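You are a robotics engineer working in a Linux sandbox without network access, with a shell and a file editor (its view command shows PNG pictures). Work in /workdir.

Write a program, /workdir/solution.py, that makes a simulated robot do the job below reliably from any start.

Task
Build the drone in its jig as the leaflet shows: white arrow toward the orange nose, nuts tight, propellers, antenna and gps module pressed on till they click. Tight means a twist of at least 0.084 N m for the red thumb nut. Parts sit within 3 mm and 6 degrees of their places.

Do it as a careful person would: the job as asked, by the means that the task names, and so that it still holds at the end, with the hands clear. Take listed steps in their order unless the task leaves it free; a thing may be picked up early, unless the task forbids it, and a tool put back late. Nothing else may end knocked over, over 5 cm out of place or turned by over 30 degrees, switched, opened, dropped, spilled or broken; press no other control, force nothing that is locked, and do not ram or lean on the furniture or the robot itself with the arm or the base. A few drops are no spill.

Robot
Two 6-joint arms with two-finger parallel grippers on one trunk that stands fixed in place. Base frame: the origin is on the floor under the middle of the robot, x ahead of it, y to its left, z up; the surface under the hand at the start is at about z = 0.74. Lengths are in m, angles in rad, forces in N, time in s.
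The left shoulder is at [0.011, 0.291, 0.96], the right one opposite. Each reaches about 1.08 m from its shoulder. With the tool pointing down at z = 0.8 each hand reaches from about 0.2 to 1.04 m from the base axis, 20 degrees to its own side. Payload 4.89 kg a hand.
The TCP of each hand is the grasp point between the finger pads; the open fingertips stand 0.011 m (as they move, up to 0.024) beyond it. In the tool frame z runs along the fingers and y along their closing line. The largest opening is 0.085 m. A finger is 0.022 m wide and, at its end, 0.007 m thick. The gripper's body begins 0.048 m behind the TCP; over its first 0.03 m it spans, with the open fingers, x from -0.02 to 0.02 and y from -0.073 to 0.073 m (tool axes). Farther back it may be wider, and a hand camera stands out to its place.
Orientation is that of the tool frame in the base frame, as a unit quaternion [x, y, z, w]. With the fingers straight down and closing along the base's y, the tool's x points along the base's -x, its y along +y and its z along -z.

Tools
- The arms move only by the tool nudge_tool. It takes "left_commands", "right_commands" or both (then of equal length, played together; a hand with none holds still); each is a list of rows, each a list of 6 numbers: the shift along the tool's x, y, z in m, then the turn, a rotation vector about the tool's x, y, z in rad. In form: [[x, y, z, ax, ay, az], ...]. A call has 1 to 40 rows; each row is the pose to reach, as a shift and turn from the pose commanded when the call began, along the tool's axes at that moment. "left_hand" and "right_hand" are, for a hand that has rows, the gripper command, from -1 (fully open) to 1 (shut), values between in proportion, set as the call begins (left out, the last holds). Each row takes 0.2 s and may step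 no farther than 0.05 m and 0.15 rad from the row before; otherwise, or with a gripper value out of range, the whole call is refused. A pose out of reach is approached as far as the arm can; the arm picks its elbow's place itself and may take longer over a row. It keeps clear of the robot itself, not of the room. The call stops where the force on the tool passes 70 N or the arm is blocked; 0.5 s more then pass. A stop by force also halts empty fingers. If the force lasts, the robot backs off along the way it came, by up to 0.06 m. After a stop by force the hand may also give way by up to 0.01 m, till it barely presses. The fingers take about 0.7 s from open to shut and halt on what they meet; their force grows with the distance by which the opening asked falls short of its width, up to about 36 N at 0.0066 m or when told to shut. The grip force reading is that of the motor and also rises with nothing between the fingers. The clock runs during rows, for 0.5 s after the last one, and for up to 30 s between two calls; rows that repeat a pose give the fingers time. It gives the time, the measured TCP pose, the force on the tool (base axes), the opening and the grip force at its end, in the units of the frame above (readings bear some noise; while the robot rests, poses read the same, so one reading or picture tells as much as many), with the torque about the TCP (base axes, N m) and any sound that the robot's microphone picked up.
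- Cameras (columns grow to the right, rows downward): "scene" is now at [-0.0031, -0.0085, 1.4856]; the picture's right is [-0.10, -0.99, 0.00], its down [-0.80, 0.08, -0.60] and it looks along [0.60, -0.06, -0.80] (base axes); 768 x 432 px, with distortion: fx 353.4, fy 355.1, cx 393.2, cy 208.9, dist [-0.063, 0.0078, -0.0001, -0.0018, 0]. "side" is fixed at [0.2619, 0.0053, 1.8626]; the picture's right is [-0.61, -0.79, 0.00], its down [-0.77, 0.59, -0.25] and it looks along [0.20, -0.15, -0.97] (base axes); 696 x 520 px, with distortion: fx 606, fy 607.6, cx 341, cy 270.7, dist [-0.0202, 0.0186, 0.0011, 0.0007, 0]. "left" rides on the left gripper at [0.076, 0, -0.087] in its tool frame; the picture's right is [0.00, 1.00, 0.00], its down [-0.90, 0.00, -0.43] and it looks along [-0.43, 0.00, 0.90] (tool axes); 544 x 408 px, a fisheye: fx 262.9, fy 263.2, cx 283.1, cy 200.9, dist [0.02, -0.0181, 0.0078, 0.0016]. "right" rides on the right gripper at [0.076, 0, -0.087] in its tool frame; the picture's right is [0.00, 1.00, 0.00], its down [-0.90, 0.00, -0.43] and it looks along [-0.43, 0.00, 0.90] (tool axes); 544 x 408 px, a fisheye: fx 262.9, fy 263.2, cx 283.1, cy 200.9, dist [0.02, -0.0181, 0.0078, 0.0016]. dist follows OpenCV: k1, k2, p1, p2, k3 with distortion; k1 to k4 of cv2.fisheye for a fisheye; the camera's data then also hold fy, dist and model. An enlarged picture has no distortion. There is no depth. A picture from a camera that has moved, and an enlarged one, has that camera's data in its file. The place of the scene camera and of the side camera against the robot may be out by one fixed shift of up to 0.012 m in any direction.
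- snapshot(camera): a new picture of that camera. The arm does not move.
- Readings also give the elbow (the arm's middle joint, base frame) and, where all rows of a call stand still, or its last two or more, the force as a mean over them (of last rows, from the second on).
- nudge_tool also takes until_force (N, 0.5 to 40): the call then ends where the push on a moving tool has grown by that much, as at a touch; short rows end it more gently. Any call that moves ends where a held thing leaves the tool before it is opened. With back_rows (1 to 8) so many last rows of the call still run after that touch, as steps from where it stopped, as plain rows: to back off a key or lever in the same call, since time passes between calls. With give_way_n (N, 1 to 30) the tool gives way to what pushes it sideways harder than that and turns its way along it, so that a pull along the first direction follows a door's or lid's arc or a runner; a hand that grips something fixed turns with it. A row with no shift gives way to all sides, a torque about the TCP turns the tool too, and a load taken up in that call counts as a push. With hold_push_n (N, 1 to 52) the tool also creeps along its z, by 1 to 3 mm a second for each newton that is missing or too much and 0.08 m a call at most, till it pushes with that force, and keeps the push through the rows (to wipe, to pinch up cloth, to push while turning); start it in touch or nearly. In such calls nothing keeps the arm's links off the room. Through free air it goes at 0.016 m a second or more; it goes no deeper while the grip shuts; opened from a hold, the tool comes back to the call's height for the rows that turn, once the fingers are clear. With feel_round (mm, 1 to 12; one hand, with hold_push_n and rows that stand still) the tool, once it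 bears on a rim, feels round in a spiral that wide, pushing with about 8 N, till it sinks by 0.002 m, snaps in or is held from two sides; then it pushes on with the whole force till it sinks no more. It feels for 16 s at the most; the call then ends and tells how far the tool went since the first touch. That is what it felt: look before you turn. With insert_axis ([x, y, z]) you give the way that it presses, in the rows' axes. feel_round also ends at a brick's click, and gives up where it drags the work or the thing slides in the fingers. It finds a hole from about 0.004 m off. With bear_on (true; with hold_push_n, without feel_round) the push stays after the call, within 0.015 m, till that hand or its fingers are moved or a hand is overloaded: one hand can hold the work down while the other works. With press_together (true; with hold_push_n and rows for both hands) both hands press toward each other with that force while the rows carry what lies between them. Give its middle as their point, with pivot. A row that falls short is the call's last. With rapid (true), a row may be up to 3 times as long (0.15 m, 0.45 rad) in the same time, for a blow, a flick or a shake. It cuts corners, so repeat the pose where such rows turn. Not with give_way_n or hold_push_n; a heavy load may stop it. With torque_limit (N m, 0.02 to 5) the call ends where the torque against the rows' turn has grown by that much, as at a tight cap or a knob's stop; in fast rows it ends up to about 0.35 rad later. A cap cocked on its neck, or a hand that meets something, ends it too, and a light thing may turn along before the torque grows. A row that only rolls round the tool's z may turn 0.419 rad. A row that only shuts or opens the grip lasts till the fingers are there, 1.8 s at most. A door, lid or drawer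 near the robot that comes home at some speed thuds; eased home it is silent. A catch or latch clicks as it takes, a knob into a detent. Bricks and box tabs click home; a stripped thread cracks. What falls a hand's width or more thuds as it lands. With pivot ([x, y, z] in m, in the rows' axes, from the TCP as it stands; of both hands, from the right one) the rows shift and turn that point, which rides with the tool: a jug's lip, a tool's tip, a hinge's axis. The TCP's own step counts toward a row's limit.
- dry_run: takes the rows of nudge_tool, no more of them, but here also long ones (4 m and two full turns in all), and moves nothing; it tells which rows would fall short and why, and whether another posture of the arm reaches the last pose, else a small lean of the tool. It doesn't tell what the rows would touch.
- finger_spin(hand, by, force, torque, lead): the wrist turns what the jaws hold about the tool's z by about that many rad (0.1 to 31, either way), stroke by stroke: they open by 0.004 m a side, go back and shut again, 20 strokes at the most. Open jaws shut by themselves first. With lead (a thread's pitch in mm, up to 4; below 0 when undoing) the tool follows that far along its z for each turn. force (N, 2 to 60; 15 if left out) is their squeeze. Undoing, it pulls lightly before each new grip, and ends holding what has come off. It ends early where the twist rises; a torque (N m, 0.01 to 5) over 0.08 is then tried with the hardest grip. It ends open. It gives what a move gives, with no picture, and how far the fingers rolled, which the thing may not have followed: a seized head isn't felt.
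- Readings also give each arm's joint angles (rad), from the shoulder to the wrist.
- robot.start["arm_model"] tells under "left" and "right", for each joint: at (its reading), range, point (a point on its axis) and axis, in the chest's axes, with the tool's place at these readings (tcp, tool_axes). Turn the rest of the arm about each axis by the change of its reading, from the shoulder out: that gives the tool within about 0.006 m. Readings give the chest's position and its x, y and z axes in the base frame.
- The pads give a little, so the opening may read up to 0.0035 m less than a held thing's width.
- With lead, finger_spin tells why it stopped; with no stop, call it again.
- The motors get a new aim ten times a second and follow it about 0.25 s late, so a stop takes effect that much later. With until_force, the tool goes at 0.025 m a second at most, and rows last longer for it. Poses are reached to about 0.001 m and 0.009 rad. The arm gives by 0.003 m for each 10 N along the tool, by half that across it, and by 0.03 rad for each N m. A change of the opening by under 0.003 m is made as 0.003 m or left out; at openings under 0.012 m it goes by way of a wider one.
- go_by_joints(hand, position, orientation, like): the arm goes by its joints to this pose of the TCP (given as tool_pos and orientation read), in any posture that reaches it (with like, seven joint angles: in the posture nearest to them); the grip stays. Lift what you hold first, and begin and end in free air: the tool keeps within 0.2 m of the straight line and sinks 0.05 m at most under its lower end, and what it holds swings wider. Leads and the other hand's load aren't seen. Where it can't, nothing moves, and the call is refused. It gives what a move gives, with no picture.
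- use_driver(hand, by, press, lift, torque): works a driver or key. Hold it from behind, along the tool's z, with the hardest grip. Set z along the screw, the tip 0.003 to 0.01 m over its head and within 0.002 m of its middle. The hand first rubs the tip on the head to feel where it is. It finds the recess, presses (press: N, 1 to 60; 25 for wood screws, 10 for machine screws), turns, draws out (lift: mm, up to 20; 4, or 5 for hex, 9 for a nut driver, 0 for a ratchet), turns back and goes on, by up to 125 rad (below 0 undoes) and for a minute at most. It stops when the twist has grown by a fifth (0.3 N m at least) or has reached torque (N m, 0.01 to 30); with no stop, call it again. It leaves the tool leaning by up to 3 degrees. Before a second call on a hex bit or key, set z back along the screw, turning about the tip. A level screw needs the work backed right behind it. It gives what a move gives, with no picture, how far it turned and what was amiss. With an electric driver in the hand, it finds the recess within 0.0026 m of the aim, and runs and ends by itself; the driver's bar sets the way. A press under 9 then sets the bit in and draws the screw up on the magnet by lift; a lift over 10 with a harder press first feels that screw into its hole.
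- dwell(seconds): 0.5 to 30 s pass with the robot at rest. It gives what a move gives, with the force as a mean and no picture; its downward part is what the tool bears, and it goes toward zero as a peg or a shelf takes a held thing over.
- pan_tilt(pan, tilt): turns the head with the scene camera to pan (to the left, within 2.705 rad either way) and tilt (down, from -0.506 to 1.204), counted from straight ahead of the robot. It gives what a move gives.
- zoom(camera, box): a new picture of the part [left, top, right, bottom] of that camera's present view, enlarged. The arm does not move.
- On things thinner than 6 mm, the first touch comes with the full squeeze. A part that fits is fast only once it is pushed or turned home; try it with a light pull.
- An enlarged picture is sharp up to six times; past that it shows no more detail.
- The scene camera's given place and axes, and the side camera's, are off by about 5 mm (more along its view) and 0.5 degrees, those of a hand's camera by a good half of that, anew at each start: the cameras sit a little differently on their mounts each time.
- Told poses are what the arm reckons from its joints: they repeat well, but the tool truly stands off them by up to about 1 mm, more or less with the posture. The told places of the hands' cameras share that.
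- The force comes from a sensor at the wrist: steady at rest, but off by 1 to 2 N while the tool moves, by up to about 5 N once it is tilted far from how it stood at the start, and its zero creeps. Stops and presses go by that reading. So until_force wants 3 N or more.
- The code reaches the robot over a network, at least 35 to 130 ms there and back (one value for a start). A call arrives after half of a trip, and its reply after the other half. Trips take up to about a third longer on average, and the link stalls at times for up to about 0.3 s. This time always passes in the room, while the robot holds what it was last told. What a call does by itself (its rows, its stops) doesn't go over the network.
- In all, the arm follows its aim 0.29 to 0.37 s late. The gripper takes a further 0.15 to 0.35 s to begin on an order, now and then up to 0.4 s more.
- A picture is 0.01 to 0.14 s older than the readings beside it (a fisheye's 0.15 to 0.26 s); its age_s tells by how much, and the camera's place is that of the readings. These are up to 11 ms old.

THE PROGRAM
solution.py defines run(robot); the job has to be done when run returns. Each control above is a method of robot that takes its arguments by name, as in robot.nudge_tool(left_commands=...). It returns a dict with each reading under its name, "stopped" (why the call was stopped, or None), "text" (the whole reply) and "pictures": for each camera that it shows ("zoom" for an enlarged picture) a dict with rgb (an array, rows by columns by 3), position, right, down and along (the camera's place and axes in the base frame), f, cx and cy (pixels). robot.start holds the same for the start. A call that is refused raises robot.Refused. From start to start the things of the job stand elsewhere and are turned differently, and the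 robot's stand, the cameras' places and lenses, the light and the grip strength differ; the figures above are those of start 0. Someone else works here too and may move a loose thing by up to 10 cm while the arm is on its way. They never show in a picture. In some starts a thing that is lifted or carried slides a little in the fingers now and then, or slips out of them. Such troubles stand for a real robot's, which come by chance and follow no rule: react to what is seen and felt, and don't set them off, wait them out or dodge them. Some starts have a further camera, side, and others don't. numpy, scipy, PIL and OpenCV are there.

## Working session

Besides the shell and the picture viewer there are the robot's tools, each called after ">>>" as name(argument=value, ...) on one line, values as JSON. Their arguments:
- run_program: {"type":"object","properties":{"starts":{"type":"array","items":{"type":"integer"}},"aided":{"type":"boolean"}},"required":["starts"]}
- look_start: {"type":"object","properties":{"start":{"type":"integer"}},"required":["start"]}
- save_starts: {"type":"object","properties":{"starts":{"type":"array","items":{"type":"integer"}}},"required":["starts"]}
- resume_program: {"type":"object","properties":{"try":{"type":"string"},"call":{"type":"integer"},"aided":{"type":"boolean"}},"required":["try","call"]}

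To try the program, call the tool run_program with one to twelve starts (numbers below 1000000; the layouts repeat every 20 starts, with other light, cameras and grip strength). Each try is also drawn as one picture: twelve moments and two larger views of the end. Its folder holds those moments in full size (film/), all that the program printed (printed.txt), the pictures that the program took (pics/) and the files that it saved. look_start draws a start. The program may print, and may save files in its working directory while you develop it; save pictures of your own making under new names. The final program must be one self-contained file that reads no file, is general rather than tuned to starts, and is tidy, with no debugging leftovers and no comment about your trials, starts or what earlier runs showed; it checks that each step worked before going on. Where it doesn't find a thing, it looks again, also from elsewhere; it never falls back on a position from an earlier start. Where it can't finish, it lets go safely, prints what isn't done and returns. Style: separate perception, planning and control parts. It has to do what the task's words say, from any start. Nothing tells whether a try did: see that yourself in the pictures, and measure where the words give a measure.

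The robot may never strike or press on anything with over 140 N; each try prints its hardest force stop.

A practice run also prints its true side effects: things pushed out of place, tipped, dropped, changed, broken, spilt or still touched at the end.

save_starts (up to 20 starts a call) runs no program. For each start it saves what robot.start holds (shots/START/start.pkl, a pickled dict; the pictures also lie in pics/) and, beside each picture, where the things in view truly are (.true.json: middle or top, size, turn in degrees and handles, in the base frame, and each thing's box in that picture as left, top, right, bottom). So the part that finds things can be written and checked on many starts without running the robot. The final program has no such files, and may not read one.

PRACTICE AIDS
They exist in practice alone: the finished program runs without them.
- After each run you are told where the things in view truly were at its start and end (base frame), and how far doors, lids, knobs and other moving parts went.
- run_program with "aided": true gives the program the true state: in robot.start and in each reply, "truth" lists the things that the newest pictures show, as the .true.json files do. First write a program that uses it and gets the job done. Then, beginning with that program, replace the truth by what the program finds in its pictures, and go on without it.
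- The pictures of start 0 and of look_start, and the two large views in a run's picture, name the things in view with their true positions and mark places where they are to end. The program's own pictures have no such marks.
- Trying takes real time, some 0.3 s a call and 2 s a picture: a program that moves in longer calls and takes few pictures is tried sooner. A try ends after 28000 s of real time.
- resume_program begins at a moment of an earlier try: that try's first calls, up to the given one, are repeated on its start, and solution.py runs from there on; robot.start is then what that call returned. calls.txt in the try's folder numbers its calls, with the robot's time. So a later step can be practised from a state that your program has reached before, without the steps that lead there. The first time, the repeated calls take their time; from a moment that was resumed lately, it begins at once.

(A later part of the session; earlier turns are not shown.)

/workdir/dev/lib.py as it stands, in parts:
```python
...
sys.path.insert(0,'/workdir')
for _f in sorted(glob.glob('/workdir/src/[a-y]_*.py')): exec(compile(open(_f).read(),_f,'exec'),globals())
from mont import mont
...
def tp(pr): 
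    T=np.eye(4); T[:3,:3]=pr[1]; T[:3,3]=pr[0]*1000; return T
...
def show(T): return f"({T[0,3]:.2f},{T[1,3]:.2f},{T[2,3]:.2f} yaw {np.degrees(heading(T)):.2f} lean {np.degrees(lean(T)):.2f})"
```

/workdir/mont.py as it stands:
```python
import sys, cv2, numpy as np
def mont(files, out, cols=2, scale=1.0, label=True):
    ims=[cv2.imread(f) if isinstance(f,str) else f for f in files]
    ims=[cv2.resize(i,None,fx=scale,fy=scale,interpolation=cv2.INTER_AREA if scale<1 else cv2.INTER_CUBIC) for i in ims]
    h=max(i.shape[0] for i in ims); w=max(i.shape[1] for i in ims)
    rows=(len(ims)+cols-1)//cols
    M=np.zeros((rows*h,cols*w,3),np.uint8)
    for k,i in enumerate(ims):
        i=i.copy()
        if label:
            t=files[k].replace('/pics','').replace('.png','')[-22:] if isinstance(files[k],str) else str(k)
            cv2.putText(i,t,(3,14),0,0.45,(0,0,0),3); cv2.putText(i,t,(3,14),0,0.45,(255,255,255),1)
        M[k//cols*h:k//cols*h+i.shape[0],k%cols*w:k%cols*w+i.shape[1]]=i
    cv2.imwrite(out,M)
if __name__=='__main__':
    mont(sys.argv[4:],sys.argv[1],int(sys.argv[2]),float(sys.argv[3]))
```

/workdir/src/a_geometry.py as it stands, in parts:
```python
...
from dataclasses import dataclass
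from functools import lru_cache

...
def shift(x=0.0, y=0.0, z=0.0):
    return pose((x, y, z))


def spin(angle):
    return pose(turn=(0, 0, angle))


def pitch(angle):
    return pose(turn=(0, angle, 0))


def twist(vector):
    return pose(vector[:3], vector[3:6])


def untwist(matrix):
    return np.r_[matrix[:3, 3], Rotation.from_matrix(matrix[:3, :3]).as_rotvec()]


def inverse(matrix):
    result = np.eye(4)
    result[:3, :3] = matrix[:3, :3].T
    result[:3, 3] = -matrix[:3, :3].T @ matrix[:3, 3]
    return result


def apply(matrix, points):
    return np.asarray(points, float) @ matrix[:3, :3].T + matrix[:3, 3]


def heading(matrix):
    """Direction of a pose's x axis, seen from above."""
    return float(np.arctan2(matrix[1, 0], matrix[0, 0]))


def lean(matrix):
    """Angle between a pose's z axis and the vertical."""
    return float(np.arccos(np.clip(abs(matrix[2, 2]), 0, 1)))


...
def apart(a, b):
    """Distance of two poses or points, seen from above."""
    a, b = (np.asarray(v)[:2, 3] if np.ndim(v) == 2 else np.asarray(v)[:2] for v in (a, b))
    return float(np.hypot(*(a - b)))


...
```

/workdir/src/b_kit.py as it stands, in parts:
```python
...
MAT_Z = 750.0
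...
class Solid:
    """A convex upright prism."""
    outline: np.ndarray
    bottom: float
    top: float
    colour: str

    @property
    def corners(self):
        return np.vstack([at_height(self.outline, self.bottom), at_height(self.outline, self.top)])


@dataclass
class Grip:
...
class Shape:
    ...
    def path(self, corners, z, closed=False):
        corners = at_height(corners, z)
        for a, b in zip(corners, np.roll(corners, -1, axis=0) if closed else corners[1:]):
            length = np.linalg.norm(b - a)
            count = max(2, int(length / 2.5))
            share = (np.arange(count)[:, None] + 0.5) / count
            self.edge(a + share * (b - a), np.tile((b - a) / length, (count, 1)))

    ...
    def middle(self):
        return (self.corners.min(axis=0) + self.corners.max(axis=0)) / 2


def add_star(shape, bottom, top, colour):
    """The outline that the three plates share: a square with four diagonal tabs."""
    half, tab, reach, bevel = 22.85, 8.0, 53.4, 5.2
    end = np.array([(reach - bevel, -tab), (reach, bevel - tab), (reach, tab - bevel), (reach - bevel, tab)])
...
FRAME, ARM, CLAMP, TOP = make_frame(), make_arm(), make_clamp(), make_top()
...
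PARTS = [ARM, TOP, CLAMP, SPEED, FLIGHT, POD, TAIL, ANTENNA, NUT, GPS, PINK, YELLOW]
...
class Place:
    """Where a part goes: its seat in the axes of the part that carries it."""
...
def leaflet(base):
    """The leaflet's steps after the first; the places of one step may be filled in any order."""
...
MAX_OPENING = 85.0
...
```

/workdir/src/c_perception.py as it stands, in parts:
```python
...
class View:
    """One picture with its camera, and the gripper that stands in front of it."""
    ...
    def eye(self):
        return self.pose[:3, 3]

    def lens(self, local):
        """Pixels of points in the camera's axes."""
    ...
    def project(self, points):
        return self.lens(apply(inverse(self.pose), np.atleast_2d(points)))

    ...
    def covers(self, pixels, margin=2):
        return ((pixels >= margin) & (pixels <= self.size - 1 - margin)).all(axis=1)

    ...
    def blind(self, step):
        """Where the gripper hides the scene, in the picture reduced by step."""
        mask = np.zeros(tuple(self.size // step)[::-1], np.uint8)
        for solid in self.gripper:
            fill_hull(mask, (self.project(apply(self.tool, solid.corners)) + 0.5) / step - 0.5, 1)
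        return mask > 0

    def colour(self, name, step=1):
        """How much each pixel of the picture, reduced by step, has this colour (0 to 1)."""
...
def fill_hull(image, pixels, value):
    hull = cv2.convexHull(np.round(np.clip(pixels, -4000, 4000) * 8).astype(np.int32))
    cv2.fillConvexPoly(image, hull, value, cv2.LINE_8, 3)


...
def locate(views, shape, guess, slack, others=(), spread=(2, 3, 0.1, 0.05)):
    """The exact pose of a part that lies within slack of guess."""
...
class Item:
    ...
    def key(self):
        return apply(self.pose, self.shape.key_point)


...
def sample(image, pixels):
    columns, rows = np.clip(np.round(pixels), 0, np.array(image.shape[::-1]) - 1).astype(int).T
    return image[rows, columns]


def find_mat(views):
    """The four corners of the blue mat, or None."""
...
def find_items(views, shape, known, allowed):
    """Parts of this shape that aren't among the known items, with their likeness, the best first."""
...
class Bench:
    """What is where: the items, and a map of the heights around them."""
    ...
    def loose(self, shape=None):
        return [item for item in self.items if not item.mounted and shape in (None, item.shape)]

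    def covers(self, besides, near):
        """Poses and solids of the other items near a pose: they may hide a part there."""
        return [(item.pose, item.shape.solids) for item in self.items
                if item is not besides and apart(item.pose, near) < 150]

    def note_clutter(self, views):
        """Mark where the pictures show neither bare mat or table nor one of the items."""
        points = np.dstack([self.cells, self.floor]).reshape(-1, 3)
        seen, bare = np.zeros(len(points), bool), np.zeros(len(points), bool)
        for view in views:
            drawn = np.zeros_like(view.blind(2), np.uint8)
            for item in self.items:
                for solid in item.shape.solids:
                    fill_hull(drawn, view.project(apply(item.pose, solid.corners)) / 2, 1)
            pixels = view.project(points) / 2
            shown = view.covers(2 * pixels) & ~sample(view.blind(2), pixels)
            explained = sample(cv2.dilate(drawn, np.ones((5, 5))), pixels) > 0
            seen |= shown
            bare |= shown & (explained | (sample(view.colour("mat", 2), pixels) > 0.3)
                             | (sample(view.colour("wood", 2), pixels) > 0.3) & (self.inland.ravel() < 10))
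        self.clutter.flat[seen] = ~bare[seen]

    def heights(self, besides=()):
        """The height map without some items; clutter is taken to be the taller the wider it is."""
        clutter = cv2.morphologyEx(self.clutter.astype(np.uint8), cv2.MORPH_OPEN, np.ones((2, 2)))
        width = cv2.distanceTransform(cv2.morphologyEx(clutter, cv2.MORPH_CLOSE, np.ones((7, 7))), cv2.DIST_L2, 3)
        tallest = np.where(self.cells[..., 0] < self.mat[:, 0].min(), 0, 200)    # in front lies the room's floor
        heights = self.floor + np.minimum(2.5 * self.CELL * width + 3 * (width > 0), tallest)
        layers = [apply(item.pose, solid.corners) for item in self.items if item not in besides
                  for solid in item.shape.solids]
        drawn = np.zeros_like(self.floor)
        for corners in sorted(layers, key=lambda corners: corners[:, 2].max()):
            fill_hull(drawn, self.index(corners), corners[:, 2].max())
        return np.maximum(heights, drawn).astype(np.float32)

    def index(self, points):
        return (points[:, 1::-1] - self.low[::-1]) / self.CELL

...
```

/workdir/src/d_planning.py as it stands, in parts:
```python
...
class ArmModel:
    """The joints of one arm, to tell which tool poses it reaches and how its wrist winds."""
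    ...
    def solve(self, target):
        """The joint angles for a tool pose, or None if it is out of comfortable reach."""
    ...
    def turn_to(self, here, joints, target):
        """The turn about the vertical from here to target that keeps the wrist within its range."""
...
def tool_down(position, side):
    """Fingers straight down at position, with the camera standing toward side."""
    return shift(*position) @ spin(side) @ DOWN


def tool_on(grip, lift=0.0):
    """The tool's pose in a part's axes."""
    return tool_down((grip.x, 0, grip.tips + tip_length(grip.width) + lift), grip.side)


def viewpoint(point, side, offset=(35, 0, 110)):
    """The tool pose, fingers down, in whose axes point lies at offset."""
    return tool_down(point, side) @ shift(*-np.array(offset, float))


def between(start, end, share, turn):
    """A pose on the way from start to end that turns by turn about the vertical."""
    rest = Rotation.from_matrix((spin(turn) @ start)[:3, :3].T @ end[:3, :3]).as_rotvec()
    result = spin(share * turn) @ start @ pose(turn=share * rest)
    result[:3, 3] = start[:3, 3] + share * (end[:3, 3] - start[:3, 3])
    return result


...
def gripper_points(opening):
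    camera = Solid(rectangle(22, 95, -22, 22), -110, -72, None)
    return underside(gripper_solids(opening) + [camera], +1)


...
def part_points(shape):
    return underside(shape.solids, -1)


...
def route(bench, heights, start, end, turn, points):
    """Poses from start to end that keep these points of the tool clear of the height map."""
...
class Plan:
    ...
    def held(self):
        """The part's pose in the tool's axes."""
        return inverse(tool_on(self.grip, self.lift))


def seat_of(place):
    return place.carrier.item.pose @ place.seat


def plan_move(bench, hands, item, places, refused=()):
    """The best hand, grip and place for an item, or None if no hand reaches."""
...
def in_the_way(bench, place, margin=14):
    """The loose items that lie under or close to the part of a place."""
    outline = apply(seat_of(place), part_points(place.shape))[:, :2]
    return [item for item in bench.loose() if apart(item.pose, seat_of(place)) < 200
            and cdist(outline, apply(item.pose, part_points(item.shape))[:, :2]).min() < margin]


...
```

View /tmp/b.png

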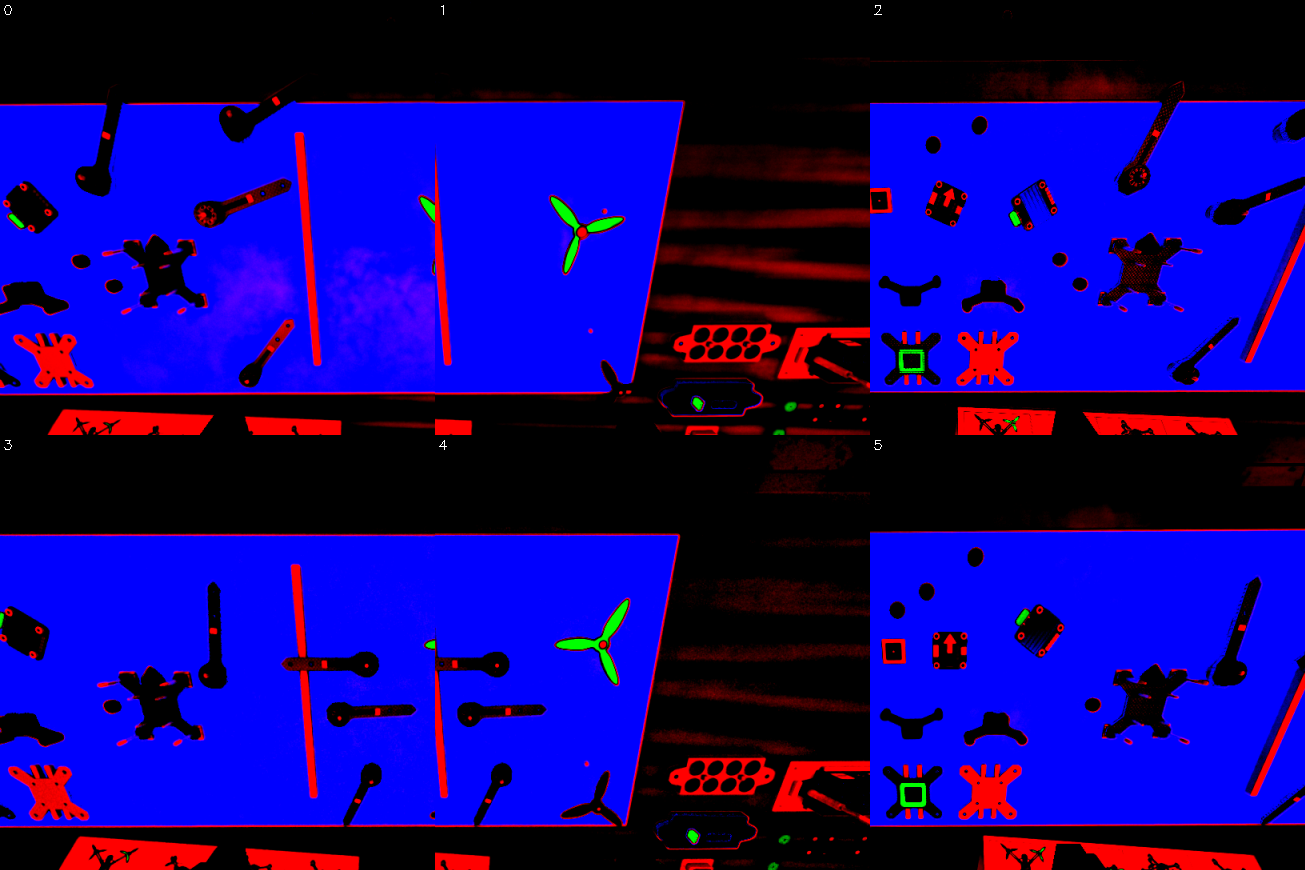

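```bash
cd /workdir; python3 - <<'E'
s=open('src/c_perception.py').read()
a=s.index("    def note_clutter"); b=s.index("    def heights")
s=s[:a]+'''    def note_clutter(self, views):
        """Mark where the nearest picture shows neither bare mat or table nor one of the items."""
        points = np.dstack([self.cells, self.floor]).reshape(-1, 3)
        nearest = np.full(len(points), np.inf)
        for view in views:
            drawn = np.zeros_like(view.blind(2), np.uint8)
            for item in self.items:
                for solid in item.shape.solids:
                    fill_hull(drawn, view.project(apply(item.pose, solid.corners)) / 2, 1)
            pixels, distance = view.project(points), np.linalg.norm(points - view.eye, axis=1)
            shown = np.flatnonzero(view.covers(pixels) & ~sample(view.blind(2), pixels / 2) & (distance < nearest))
            explained, mat, wood = (sample(image, pixels[shown] / 2) > 0.3 for image in (
                cv2.dilate(drawn, np.ones((5, 5))), view.colour("mat", 2), view.colour("wood", 2)))
            self.clutter.flat[shown] = ~(explained | mat | wood & (self.inland.flat[shown] < 10))
            nearest[shown] = distance[shown]

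'''+s[b:]
open('src/c_perception.py','w').write(s)
E
cat > src/e_control.py <<'E'


# ======================================================================================
# Control
# ======================================================================================

GIVE = 0.3      # mm by which the arm gives along the tool for each newton


class Mishap(Exception):
    """A step didn't work out; it may be tried again."""


class Rig:
    """The robot and its newest readings."""

    def __init__(self, robot):
        self.robot, self.readings = robot, dict(robot.start)
        self.hands = [Hand(self, "left"), Hand(self, "right")]

    def call(self, name, **arguments):
        try:
            reply = getattr(self.robot, name)(**arguments)
        except self.robot.Refused as refusal:
            raise Mishap(f"{name} was refused: {refusal}") from refusal
        self.readings.update(reply)
        return reply


class Hand:
    """One arm with its gripper and camera."""

    def __init__(self, rig, name):
        self.rig, self.name = rig, name
        self.arm = ArmModel(rig.robot.start, name)
        self.mount = np.eye(4)      # where the camera truly sits against its told place
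        self.bias = np.zeros(3)     # where the tool truly stands against its told place
        self.lens = View(rig.robot.start["pictures"][name], self.mount, self.pose, self.opening)
        self.item, self.held = None, None       # what the fingers hold, and its pose in the tool's axes

    def reading(self, key):
        return self.rig.readings[f"{self.name}_{key}"]

    @property
    def pose(self):
        matrix = shift(*1000 * np.array(self.reading("tool_pos")) + self.bias)
        matrix[:3, :3] = Rotation.from_quat(self.reading("orientation")).as_matrix()
        return matrix

    @property
    def opening(self):
        return 1000 * self.reading("grip_width")

    @property
    def force(self):
        return np.array(self.reading("ft_force"), float)

    def effort(self, tool):
        """A cost that grows with the reach to a pose."""
        return (apart(tool, self.arm.points[0]) / 500) ** 2

    def look(self, point, radius):
        """An enlarged picture of what lies within radius of a point."""
        local = apply(inverse(self.pose @ inverse(self.lens.tool) @ self.lens.told @ self.mount), point)
        half = np.clip(self.lens.focal[0] * np.arctan(radius / np.linalg.norm(local)), 45, 125)
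        middle = np.clip(self.lens.lens(local[None])[0], half, self.lens.size - half)
        return self.zoom([*middle - half, *middle + half])

    def zoom(self, box):
        reply = self.rig.call("zoom", camera=self.name, box=[float(edge) for edge in box])
        return View(reply["pictures"]["zoom"], self.mount, self.pose, self.opening, self.bias)

    def play(self, poses, opening=None, **options):
        """One call that takes the tool through these poses."""
        rows = np.array([untwist(inverse(self.pose) @ p) for p in poses]) * [1e-3, 1e-3, 1e-3, 1, 1, 1]
        if opening is not None:
            options[f"{self.name}_hand"] = float(np.clip(1 - 2 * opening / MAX_OPENING, -1, 1))
        return self.rig.call("nudge_tool", **{f"{self.name}_commands": rows.tolist()}, **options)

    def follow(self, corners, opening=None):
        """Go through free air along a line of poses, and come to rest at the last."""
        poses = paced([self.pose, *corners], 45 if self.item else 70, 0.3)
        poses += poses[-1:] * 2
        while poses:
            turns = [np.linalg.norm(untwist(inverse(self.pose) @ p)[3:]) for p in poses[:40]]
            count = next((k for k, turn in enumerate(turns) if turn > 2.9), len(turns))
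            reply = self.play(poses[:count], opening, rapid=True)
            if reply["stopped"]:
                raise Mishap(f"the {self.name} hand was stopped: {reply['stopped']}")
            poses = poses[count:]
        if np.linalg.norm((self.pose - corners[-1])[:3, 3]) > 6:
            raise Mishap(f"the {self.name} hand fell short")

    def travel(self, bench, target, opening=None):
        """Go to a pose over whatever stands between."""
        here, points = self.pose, gripper_points(round(max(self.opening, opening or 0)))
        if self.item:
            points = np.vstack([points, apply(self.held, part_points(self.item.shape))])
        turn = self.arm.turn_to(here, np.array(self.reading("joint angles")), target)
        self.follow(route(bench, bench.heights([self.item]), here, target, turn, points), opening)

    def advance(self, way, limit, pace=3.0):
        """Move straight by the vector way, pace mm a row, unless the push grows by limit first."""
        count = int(np.linalg.norm(way) / pace) + 1
        poses = [shift(*way * share) @ self.pose for share in np.arange(1, count + 1) / count]
        return self.play(poses, until_force=limit)

    def set_fingers(self, opening):
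        return self.play([self.pose], opening)


def paced(corners, longest, widest):
    """Rows along a line of poses, no longer and no wider than given, that stop at its sharp corners."""
    moves = np.array([untwist(inverse(a) @ b) for a, b in zip(corners, corners[1:])])
    steps = np.diff([corner[:3, 3] for corner in corners], axis=0)
    times = np.maximum(np.linalg.norm(steps, axis=1) / longest, np.linalg.norm(moves[:, 3:], axis=1) / widest)
    upright = [np.hypot(*step[:2]) < 0.2 * abs(step[2]) for step in steps]
    rows = []
    for _, leg in itertools.groupby(np.flatnonzero(times > 1e-3), key=lambda k: upright[k]):
        leg = list(leg)
        ends = np.cumsum(times[leg])
        for moment in np.linspace(0, ends[-1], int(np.ceil(ends[-1])) + 1)[1:]:
            n = min(np.searchsorted(ends, moment), len(leg) - 1)
            k, share = leg[n], 1 - (ends[n] - moment) / times[leg[n]]
            rows.append(corners[k] @ twist(share * moves[k]))
        rows.append(rows[-1])
    return rows[:-1] or corners[-1:]
E
cat > src/f_job.py <<'E'


# ======================================================================================
# The job
# ======================================================================================

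SURE = 0.42     # share of a part's edges that a picture must confirm
SURVEY_BOXES = ([100, 15, 315, 250], [251, 15, 466, 250])
TIGHT = 0.11    # N m


class Job:
    def __init__(self, robot):
        self.rig = Rig(robot)
        self.hands = self.rig.hands
        self.bench = None
        self.base = Place(FRAME, None, np.eye(4), 0)
        self.steps = leaflet(self.base)

    @property
    def jig(self):
        return self.base.item.pose

    # Getting to know the bench.

    def outlook(self, hand):
        """The pose high over the hand's half of the mat; it also waits there for the other."""
        middle = self.bench.mat.mean(axis=0)
        return tool_down((middle[0] - 5, middle[1] + np.sign(hand.arm.points[0, 1]) * 250, MAT_Z + 340), np.pi)

    def survey_views(self):
        views = []
        for hand in self.hands:
            self.make_room(hand)
            hand.travel(self.bench, self.outlook(hand), MAX_OPENING)
            views.append([hand.zoom(box) for box in SURVEY_BOXES])
        return views

    def make_room(self, hand):
        """Take the other hand aside."""
        other = next(other for other in self.hands if other is not hand)
        aside = shift(-80, np.sign(other.arm.points[0, 1]) * 130, -40) @ self.outlook(other)
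        if apart(other.pose, aside) > 20:
            other.travel(self.bench, aside)

    def calibrate(self, hand):
        self.make_room(hand)
        views, middle = [], apply(self.jig, (0, 0, 25))
        for side, tilt, offset in ((-1.6, 0, (40, 40, 90)), (0, 0.4, (20, 0, 100)),
                                   (0, -0.35, (0, 0, 100)), (1.6, 0, (40, -40, 90))):
            hand.travel(self.bench, tool_down(middle, np.pi + side) @ pitch(-tilt) @ shift(*-np.array(offset)))
            views.append(hand.look(middle, 66))
        fit = calibrate(views, self.jig)
        if fit.support < 0.5:
            raise Mishap("the base plate isn't seen clearly")
        hand.mount = views[0].mount
        if not self.base.item.mounted:
            self.base.item.pose = shift(*fit.pose[:2, 3], MAT_Z) @ spin(heading(fit.pose))
            self.base.item.mounted = True
        hand.bias = hand.bias + (self.jig - fit.pose)[:3, 3]

    def begin(self):
        mat = find_mat([hand.lens for hand in self.hands])
        self.bench = Bench(mat)
        self.bench.clutter[:] = False
        views = sum(self.survey_views(), [])
        self.bench = Bench(find_mat(views))
        self.base.item = find_items(views, FRAME, [], self.bench.near_mat)[0][1]
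        self.bench.items.append(self.base.item)
        self.bench.note_clutter(views)
        for hand, own in zip(self.hands[::-1], (views[2:], views[:2])):
            self.calibrate(hand)
            for view in own:
                view.mount = hand.mount
        self.take_stock(views)

    def take_stock(self, views):
        """Find all parts that are still needed."""
        bench = self.bench
        bench.items = [item for item in bench.items if item.mounted]
        for shape in PARTS:
            needed = shape.count - sum(item.shape is shape for item in bench.items)
            if needed:
                bench.items += [item for _, item in find_items(views, shape, bench.items, bench.near_mat)[:needed]]
        bench.note_clutter(views)

    # Handling one part.

    def plan(self, items, places, hands=None):
        """The best way to bring one of the items to one of the places."""
        plans = []
        for item in items:
            crowds = [len(set(in_the_way(self.bench, place)) - {item}) for place in places]
            free = [place for place, crowd in zip(places, crowds) if crowd == min(crowds)]
            plan = plan_move(self.bench, hands or self.hands, item, [p for p in free if p.shape is item.shape])
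            if plan:
                plan.cost += 20 * min(crowds) + apart(item.pose, self.jig) / 50
                plans.append(plan)
        if not plans:
            raise Mishap("no part for this step is within reach")
        return min(plans, key=lambda plan: plan.cost)

    def inspect(self, hand, item, side):
        """Look at a loose item from above and note how it lies and what is around it."""
        middle = apply(item.pose, item.shape.middle)
        hand.travel(self.bench, viewpoint(middle, side))
        view = hand.look(middle, 95)
        fit = locate([view], item.shape, item.pose, 10, self.bench.covers(item, item.pose))
        if fit.support < SURE:
            raise Mishap(f"the {item.shape.name} isn't where it was")
        item.pose = fit.pose
        self.bench.note_clutter([view])
        return view

    def pick(self, plan):
        hand, item, shape = plan.hand, plan.item, plan.item.shape
        self.make_room(hand)
        first = self.inspect(hand, item, heading(item.pose @ tool_on(plan.grip)))
        plan = self.plan([item], [plan.place], [hand])
        over = shape.corners[:, 2].max() - plan.grip.tips + 14
        hand.travel(self.bench, item.pose @ tool_on(plan.grip, over), plan.grip.width + 2 * FINGER_GAP)
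        view = hand.look(apply(item.pose, shape.middle), shape.radius + 12)
        fit = fit_edges([first, view], shape, item.pose, (1, 2, 0.05, 0.02), 2.0, self.bench.covers(item, item.pose))
        if fit.support < SURE:
            raise Mishap(f"the {shape.name} has moved")
        item.pose = fit.pose
        grasp = item.pose @ tool_on(plan.grip, plan.lift)
        hand.follow([grasp @ shift(z=-over + 10)])
        hand.advance((grasp - hand.pose)[:3, 3], 6, pace=5)
        if (inverse(grasp) @ hand.pose)[2, 3] < -2.5:
            raise Mishap(f"the fingers met something on their way to the {shape.name}")
        hand.set_fingers(0)
        if abs(hand.opening - plan.grip.width + 1) > 3.5:
            raise Mishap(f"the fingers missed the {shape.name}")
        hand.item, hand.held = item, plan.held
        hand.held[[0, 2], 3] = (inverse(hand.pose) @ item.pose)[[0, 2], 3]
        hand.follow([shift(z=22) @ hand.pose])
        return plan

    def line_up(self, plan, height):
        """Hold the part at a height straight over its seat, as a picture of both shows it."""
        hand, item, carrier = plan.hand, plan.item, plan.place.carrier.item
        for _ in range(3):
            seat = seat_of(plan.place) @ plan.turn
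            item.pose = hand.pose @ hand.held
            view = hand.look(apply(item.pose, item.shape.middle) - [0, 0, height / 3], max(item.shape.radius + 15, 50))
            fit = fit_edges([view], item.shape, item.pose, (1, 0.6, 0.04, 0.02 * bool(item.shape.symmetry) + 1e-4), 2.0)
            if fit.support < SURE:
                raise Mishap(f"the {item.shape.name} isn't seen in the fingers")
            item.pose, hand.held = fit.pose, inverse(hand.pose) @ fit.pose
            fit = fit_edges([view], carrier.shape, carrier.pose, (0.5, 0.15, 0.002, 0.005), 1.2,
                            self.bench.covers(carrier, carrier.pose))
            if fit.support > SURE:
                seat = fit.pose @ plan.place.seat @ plan.turn
            goal = seat @ shift(z=height)
            error = untwist(inverse(goal) @ item.pose)
            if np.abs(error[:2]).max() > 0.5 or np.abs(error[3:]).max() > 0.008:
                hand.follow([goal @ inverse(hand.held)])
            if np.abs(error[:3]).max() < 1.5 and np.abs(error[3:]).max() < 0.02:
                return seat
        raise Mishap(f"the {item.shape.name} can't be lined up")

    def gap(self, hand, seat):
        """How far the held part stands over its seat."""
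        return (inverse(seat) @ hand.pose @ hand.held)[2, 3]

    def set_in(self, plan):
        hand, item, place = plan.hand, plan.item, plan.place
        height = place.depth + 4
        hand.travel(self.bench, seat_of(place) @ plan.turn @ shift(z=height) @ inverse(hand.held))
        seat = self.line_up(plan, height)
        down = -seat[:3, 2]
        hand.advance(down * 7, 4, pace=1.2)
        if place.fastening == "screw":
            self.rig.call("finger_spin", hand=hand.name, by=31, force=20, torque=TIGHT, lead=1.0)
            self.rig.call("finger_spin", hand=hand.name, by=31, force=20, torque=TIGHT, lead=1.0)
        elif place.fastening == "click":
            hand.advance(down * (self.gap(hand, seat) + 10), 28, pace=1.5)
        else:
            if self.gap(hand, seat) > place.depth - 1.5:
                raise Mishap(f"the {item.shape.name} doesn't go on")
            hand.advance(down * (self.gap(hand, seat) - 2), 8)
            hand.advance(down * (self.gap(hand, seat) + 2), 5, pace=1.2)
            if self.gap(hand, seat) > 1.5:
                raise Mishap(f"the {item.shape.name} is stuck")
        hand.set_fingers(plan.grip.width + 7)
        hand.item, item.pose, item.mounted, place.item = None, seat, True, item
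        hand.follow([hand.pose @ shift(z=-place.depth - 15)])
        view = hand.look(apply(seat, item.shape.middle), item.shape.radius + 15)
        fit = fit_edges([view], item.shape, seat, (0.5, 1, 0.02, 0.01), 2.0, self.bench.covers(item, seat))
        item.pose = fit.pose

    def do(self, places):
        while any(place.item is None for place in places):
            empty = [place for place in places if place.item is None]
            items = [item for item in self.bench.loose() if any(item.shape is place.shape for place in empty)]
            plan = self.plan(items, empty)
            self.set_in(self.pick(plan))

    def run(self):
        self.begin()
        for places in self.steps:
            self.do(places)


def run(robot):
    cv2.setNumThreads(1)
    Job(robot).run()
E
python3 - <<'E'
s=open('/workdir/src/b_kit.py').read()
s=s.replace('''        return (self.corners.min(axis=0) + self.corners.max(axis=0)) / 2
''','''        return (self.corners.min(axis=0) + self.corners.max(axis=0)) / 2

    @cached_property
    def radius(self):
        return np.linalg.norm(self.corners - self.middle, axis=1).max()
''').replace('''    @property
    def corners(self):
        return np.vstack([solid.corners for solid in self.solids])

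    @property
    def middle''','''    @cached_property
    def corners(self):
        return np.vstack([solid.corners for solid in self.solids])

    @cached_property
    def middle''').replace('''    @property
    def corners(self):
        return np.vstack([at_height''','''    @cached_property
    def corners(self):
        return np.vstack([at_height''')
open('/workdir/src/b_kit.py','w').write(s)
E
sed -i 's/^from functools import lru_cache/from functools import cached_property, lru_cache/' src/a_geometry.py
cat > src/z_debug.py <<'E'


# ---- development only ----
import pickle as _pk, time as _time, os as _os, sys as _sys, traceback as _tb
_D = dict(n=0, k=0, log=None, t0=_time.time(), rig=None)
_OPT = dict(resume=None, stop=None)
#OPT#
def _L(*a):
    if _D['log'] is None: _D['log'] = open('log.txt', 'w')
    print(f"[{_D['n']}]", *a, file=_D['log'], flush=True)
def _show(T): return f"({T[0,3]:.1f},{T[1,3]:.1f},{T[2,3]:.1f} y{np.degrees(heading(T)):.1f} l{np.degrees(lean(T)):.1f})"
def _d(A, B):
    e = untwist(inverse(A) @ B); return "d(" + " ".join(f"{v:.2f}" for v in e[:3]) + " | " + " ".join(f"{v:.1f}" for v in np.degrees(e[3:])) + ")"
def _who(skip=2):
    f = _sys._getframe(skip); names = []
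    while f and len(names) < 2:
        n = f.f_code.co_name
        if not n.startswith(('_', '<')) and n not in ('play', 'call'): names.append(n)
        f = f.f_back
    return '<'.join(names)
_call = Rig.call
def _rcall(self, name, **a):
    r = _call(self, name, **a); _D['n'] += 1
    if name != 'zoom':
        h = next((h for h in self.hands if h.name + '_commands' in a or a.get('hand') == h.name), self.hands[0])
        rows = a.get(h.name + '_commands', [])
        o = {k: (round(v, 3) if isinstance(v, float) else v) for k, v in a.items() if not k.endswith('_commands') and k not in ('rapid', 'hand')}
        _L(f"t{r['clock']:.0f} {h.name[0]} {_who()} r{len(rows)} {o or ''} -> {_show(h.pose)} F{h.force.round(1).tolist()} w{h.opening:.1f}", ('STOP ' + r['stopped'][:150]) if r['stopped'] else '')
        with open('texts.txt', 'a') as f: f.write(f"[{_D['n']}] {r['text']}\n")
        extra = [l for l in r['text'].split('\n') if l.strip() and not l.startswith(('clock', 'left_', 'right_', 'chest', 'head'))]
        if extra and not r['stopped'] or len(extra) > 1: _L('   TEXT', ' / '.join(extra)[:400])
    return r
Rig.call = _rcall
_vinit = View.__init__
def _view(self, picture, mount, tool, opening, bias=(0, 0, 0)):
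    _vinit(self, picture, mount, tool, opening, bias); self.n = _D['n']
    if picture.get('model') != 'fisheye':
        with open('views.pkl', 'ab') as f: _pk.dump((self.n, {k: v for k, v in picture.items() if k != 'rgb'}, cv2.imencode('.jpg', self.rgb, [1, 97])[1], mount, tool, opening, np.array(bias)), f)
View.__init__ = _view
_fit = fit_edges
def _fit_edges(views, shape, guess, spread, reach=1.2, others=(), mount_spread=None):
    f = _fit(views, shape, guess, spread, reach, others, mount_spread)
    _L(f"   fit {_who()} {shape.name} v{[v.n for v in views]} {_show(f.pose)} s{f.support:.2f}/{f.seen} {_d(guess, f.pose)}")
    with open('fits.pkl', 'ab') as o:
        _pk.dump(dict(n=_D['n'], who=_who(), views=[v.n for v in views], shape=shape.name, guess=guess, spread=spread, reach=reach, pose=f.pose, support=f.support,
                      others=[(p, next(s.name for s in [FRAME] + PARTS if s.solids is so)) for p, so in others]), o)
    return f
fit_edges = _fit_edges
_minit = Mishap.__init__
def _mishap(self, *a): _minit(self, *a); _L('MISHAP', *a)
Mishap.__init__ = _mishap
class _P(_pk.Pickler):
    def persistent_id(self, o):
        if isinstance(o, Shape): return ('shape', o.name)
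        if isinstance(o, Rig): return ('rig',)
        if isinstance(o, Hand): return ('hand', o.name)
        if isinstance(o, type) and o.__name__ in ('Item', 'Place', 'Bench', 'Grip', 'Plan', 'Solid'): return ('class', o.__name__)
def _save(job):
    _os.makedirs('state', exist_ok=True)
    with open(f"state/{_D['n']}.pkl", 'wb') as f:
        d = {k: v for k, v in job.__dict__.items() if k not in ('rig', 'hands')}
        import io, zlib
        b = io.BytesIO(); _P(b).dump((d, [(h.mount, h.bias) for h in job.hands])); f.write(zlib.compress(b.getvalue(), 1))
def _load(job, path):
    import io, zlib
    class U(_pk.Unpickler):
        def persistent_load(self, i):
            return {'shape': lambda: next(s for s in [FRAME] + PARTS if s.name == i[1]), 'rig': lambda: job.rig,
                    'hand': lambda: next(h for h in job.hands if h.name == i[1]), 'class': lambda: globals()[i[1]]}[i[0]]()
    d, hs = U(io.BytesIO(zlib.decompress(open(path, 'rb').read()))).load()
    job.__dict__.update(d)
    fresh = sum(leaflet(Place(FRAME, None, np.eye(4), 0)), [])
    for p, q in zip(sum(job.steps, []), fresh): p.seat, p.depth = q.seat, q.depth
    for h, (m, b) in zip(job.hands, hs): h.mount, h.bias = m, b
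_pick = Job.pick
def _jpick(self, plan, *a):
    _save(self)
    _L(f"=== {plan.item.shape.name} {plan.hand.name} at {_show(plan.item.pose)} cost {plan.cost:.1f} cpu {_time.process_time():.0f} real {_time.time() - _D['t0']:.0f}")
    if _OPT['stop'] == plan.item.shape.name: raise SystemExit
    p = _pick(self, plan, *a); _L(f"   plan {p.grip} lift {p.lift} cost {p.cost:.1f}"); return p
Job.pick = _jpick
_begin = Job.begin
def _jbegin(self):
    if _OPT['resume']:
        _D['n'] = int(_os.path.basename(_OPT['resume'])[:-4]); _load(self, _OPT['resume'])
    else:
        _begin(self)
        _L('items', [(i.shape.name[:5], *i.key[:2].round().astype(int).tolist()) for i in self.bench.items], [h.bias.round(2) for h in self.hands])
Job.begin = _jbegin
_run = run
def run(robot):
    if _OPT['resume']:
        st = _pk.load(open(_os.path.dirname(_os.path.dirname(_OPT['resume'])) + '/start.pkl', 'rb'))
        now = dict(robot.start); robot.start.update(st)
        _rinit = Rig.__init__
        def init(self, robot):
            _rinit(self, robot); self.readings.update(now)
        Rig.__init__ = init
    _pk.dump(dict(robot.start) if not _OPT['resume'] else st, open('start.pkl', 'wb'))
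    try: _run(robot)
    except SystemExit: pass
    except Exception:
        _L(_tb.format_exc()); print(_tb.format_exc()[-600:])
    _L(f"END cpu {_time.process_time():.0f} real {_time.time() - _D['t0']:.0f}")
E
cat > build.py <<'E'
import glob,sys
# python3 build.py [final | key=value ...]
final=sys.argv[1:]==['final']
s=''.join(open(f).read() for f in sorted(glob.glob('/workdir/src/[a-y]_*.py')))
if not final:
    s+=open('/workdir/src/z_debug.py').read().replace('#OPT#','_OPT.update(%r)'%dict(a.split('=') for a in sys.argv[1:]))
compile(s,'solution.py','exec')
open('/workdir/solution.py','w').write(s); print(len(s.split('\n')),'lines')
E
python3 build.py; cd dev; cat > t4.py <<'E'
from lib import *
st=pickle.load(open('/workdir/shots/0/start.pkl','rb'))
for h in ('left','right'):
    m=ArmModel(st,h)
    for side in (np.pi,2,0.5,0,-0.5,-2):
        t=time.time(); q=m.solve(tool_down((600,-119,800),side)); print(h,side,None if q is None else q.round(2),m.winding,round(time.time()-t,4))
L=pickle.load(open('/workdir/runs/006_start0/log.pkl','rb'))
for e in L:
    if e[0]=='cal' and e[1]=='left': print(show(tp(e[3])),tp(e[3])[:3,2].round(2))
for side, tilt, offset in ((-1.6, 0, (40, 40, 90)), (0, 0.4, (20, 0, 100)),(0, -0.35, (0, 0, 100)), (1.6, 0, (40, -40, 90))):
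    T=tool_down((594.8,-119.4,775), np.pi + side) @ pitch(-tilt) @ shift(*-np.array(offset)); print(show(T),T[:3,2].round(2))
E
python3 t4.py
```

```text
1579 lines
left 3.141592653589793 [0.61 0.84 0.   1.28 2.11 1.57 0.61] 1.0 0.0028
left 2 [ 0.61  0.84  0.    1.28  2.11  1.57 -0.53] 1.0 0.0019
left 0.5 [ 0.61  0.84  0.    1.28  2.11  1.57 -2.03] 1.0 0.0019
left 0 [ 0.61  0.84  0.    1.28  2.11  1.57 -2.53] 1.0 0.0018
left -0.5 None 1.0 0.0018
left -2 [0.61 0.84 0.   1.28 2.11 1.57 1.75] 1.0 0.0018
right 3.141592653589793 [0.29 0.56 0.   1.8  2.36 1.57 0.29] -1.0 0.0022
right 2 [0.29 0.56 0.   1.8  2.36 1.57 1.43] -1.0 0.0021
right 0.5 [0.29 0.56 0.   1.8  2.36 1.57 2.93] -1.0 0.0021
right 0 [ 0.29  0.56  0.    1.8   2.36  1.57 -2.85] -1.0 0.0021
right -0.5 [ 0.29  0.56  0.    1.8   2.36  1.57 -2.35] -1.0 0.0021
right -2 [ 0.29  0.56  0.    1.8   2.36  1.57 -0.85] -1.0 0.0021
(554.30,-158.50,865.00 yaw 88.54 lean 0.16) [ 0.  0. -1.]
(573.20,-120.60,874.50 yaw 179.78 lean 22.84) [ 0.39 -0.   -0.92]
(629.70,-119.40,868.80 yaw 179.84 lean 20.15) [-0.34 -0.   -0.94]
(552.70,-80.70,865.10 yaw -88.22 lean 0.36) [ 0.01  0.   -1.  ]
(553.65,-158.21,865.00 yaw 88.33 lean 0.00) [ 0. -0. -1.]
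(574.28,-119.40,874.89 yaw 180.00 lean 22.92) [ 0.39  0.   -0.92]
(629.09,-119.40,868.94 yaw 180.00 lean 20.05) [-0.34  0.   -0.94]
(553.65,-80.59,865.00 yaw -88.33 lean 0.00) [-0. -0. -1.]
```

>>> run_program(starts=[0])

```text
start 0: the program ran to its end; ended at 231 s after 161 calls; force stops 0; side effects: kit pod is still touched; picture: runs/008_start0/film.png
truly, at the start (base frame, m): motor arm middle [0.425, 0.032, 0.762], turned -60.0 degrees; motor arm middle [0.456, -0.144, 0.765], turned -24.0 degrees; motor arm middle [0.512, -0.007, 0.766], turned -71.0 degrees; motor arm middle [0.694, -0.006, 0.766], turned -40.0 degrees; silver clamp plate middle [0.71, -0.3, 0.76], turned -90.0 degrees; blue speed controller middle [0.521, -0.259, 0.754], turned -147.0 degrees; green flight controller middle [0.517, -0.357, 0.754], turned -113.0 degrees; orange camera pod middle [0.618, -0.298, 0.762], turned -90.0 degrees; teal tail mount middle [0.615, -0.4, 0.762], turned -90.0 degrees; top plate middle [0.71, -0.402, 0.762], turned -90.0 degrees; red thumb nut middle [0.608, -0.189, 0.755], turned -61.0 degrees; red thumb nut middle [0.443, -0.323, 0.755], turned -113.0 degrees; red thumb nut middle [0.46, -0.371, 0.755], turned -90.0 degrees; red thumb nut middle [0.578, -0.219, 0.755], turned 23.0 degrees; white gps module middle [0.513, -0.431, 0.757], turned -88.0 degrees; push-in antenna middle [0.47, -0.492, 0.784], turned -90.0 degrees
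truly, at the end (base frame, m): motor arm middle [0.548, -0.166, 0.771], turned -135.0 degrees; motor arm middle [0.641, -0.073, 0.771], turned 45.0 degrees; motor arm middle [0.642, -0.166, 0.771], turned -45.0 degrees; motor arm middle [0.548, -0.073, 0.771], turned 136.0 degrees; silver clamp plate middle [0.595, -0.12, 0.769], turned -90.0 degrees; blue speed controller middle [0.599, -0.12, 0.775], turned -90.0 degrees; green flight controller middle [0.596, -0.12, 0.784], turned -90.0 degrees; orange camera pod middle [0.547, -0.119, 0.821], turned -91.0 degrees; teal tail mount middle [0.615, -0.4, 0.762], turned -90.0 degrees; top plate middle [0.71, -0.402, 0.762], turned -90.0 degrees; red thumb nut middle [0.608, -0.189, 0.755], turned -61.0 degrees; red thumb nut middle [0.443, -0.323, 0.755], turned -113.0 degrees; red thumb nut middle [0.46, -0.371, 0.755], turned -90.0 degrees; red thumb nut middle [0.578, -0.219, 0.755], turned 23.0 degrees; white gps module middle [0.513, -0.431, 0.757], turned -88.0 degrees; push-in antenna middle [0.47, -0.492, 0.784], turned -90.0 degrees
ile "solution.py", line 1574, in run
    try: _run(robot)
         ~~~~^^^^^^^
  File "solution.py", line 1474, in run
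    Job(robot).run()
    ~~~~~~~~~~~~~~^^
  File "solution.py", line 1469, in run
    self.do(places)
    ~~~~~~~^^^^^^^^
  File "solution.py", line 1464, in do
    self.set_in(self.pick(plan))
    ~~~~~~~~~~~^^^^^^^^^^^^^^^^^
  File "solution.py", line 1437, in set_in
    seat = self.line_up(plan, height)
  File "solution.py", line 1415, in line_up
    raise Mishap(f"the {item.shape.name} isn't seen in the fingers")
<run_path>.Mishap: the camera pod isn't seen in the fingers
```

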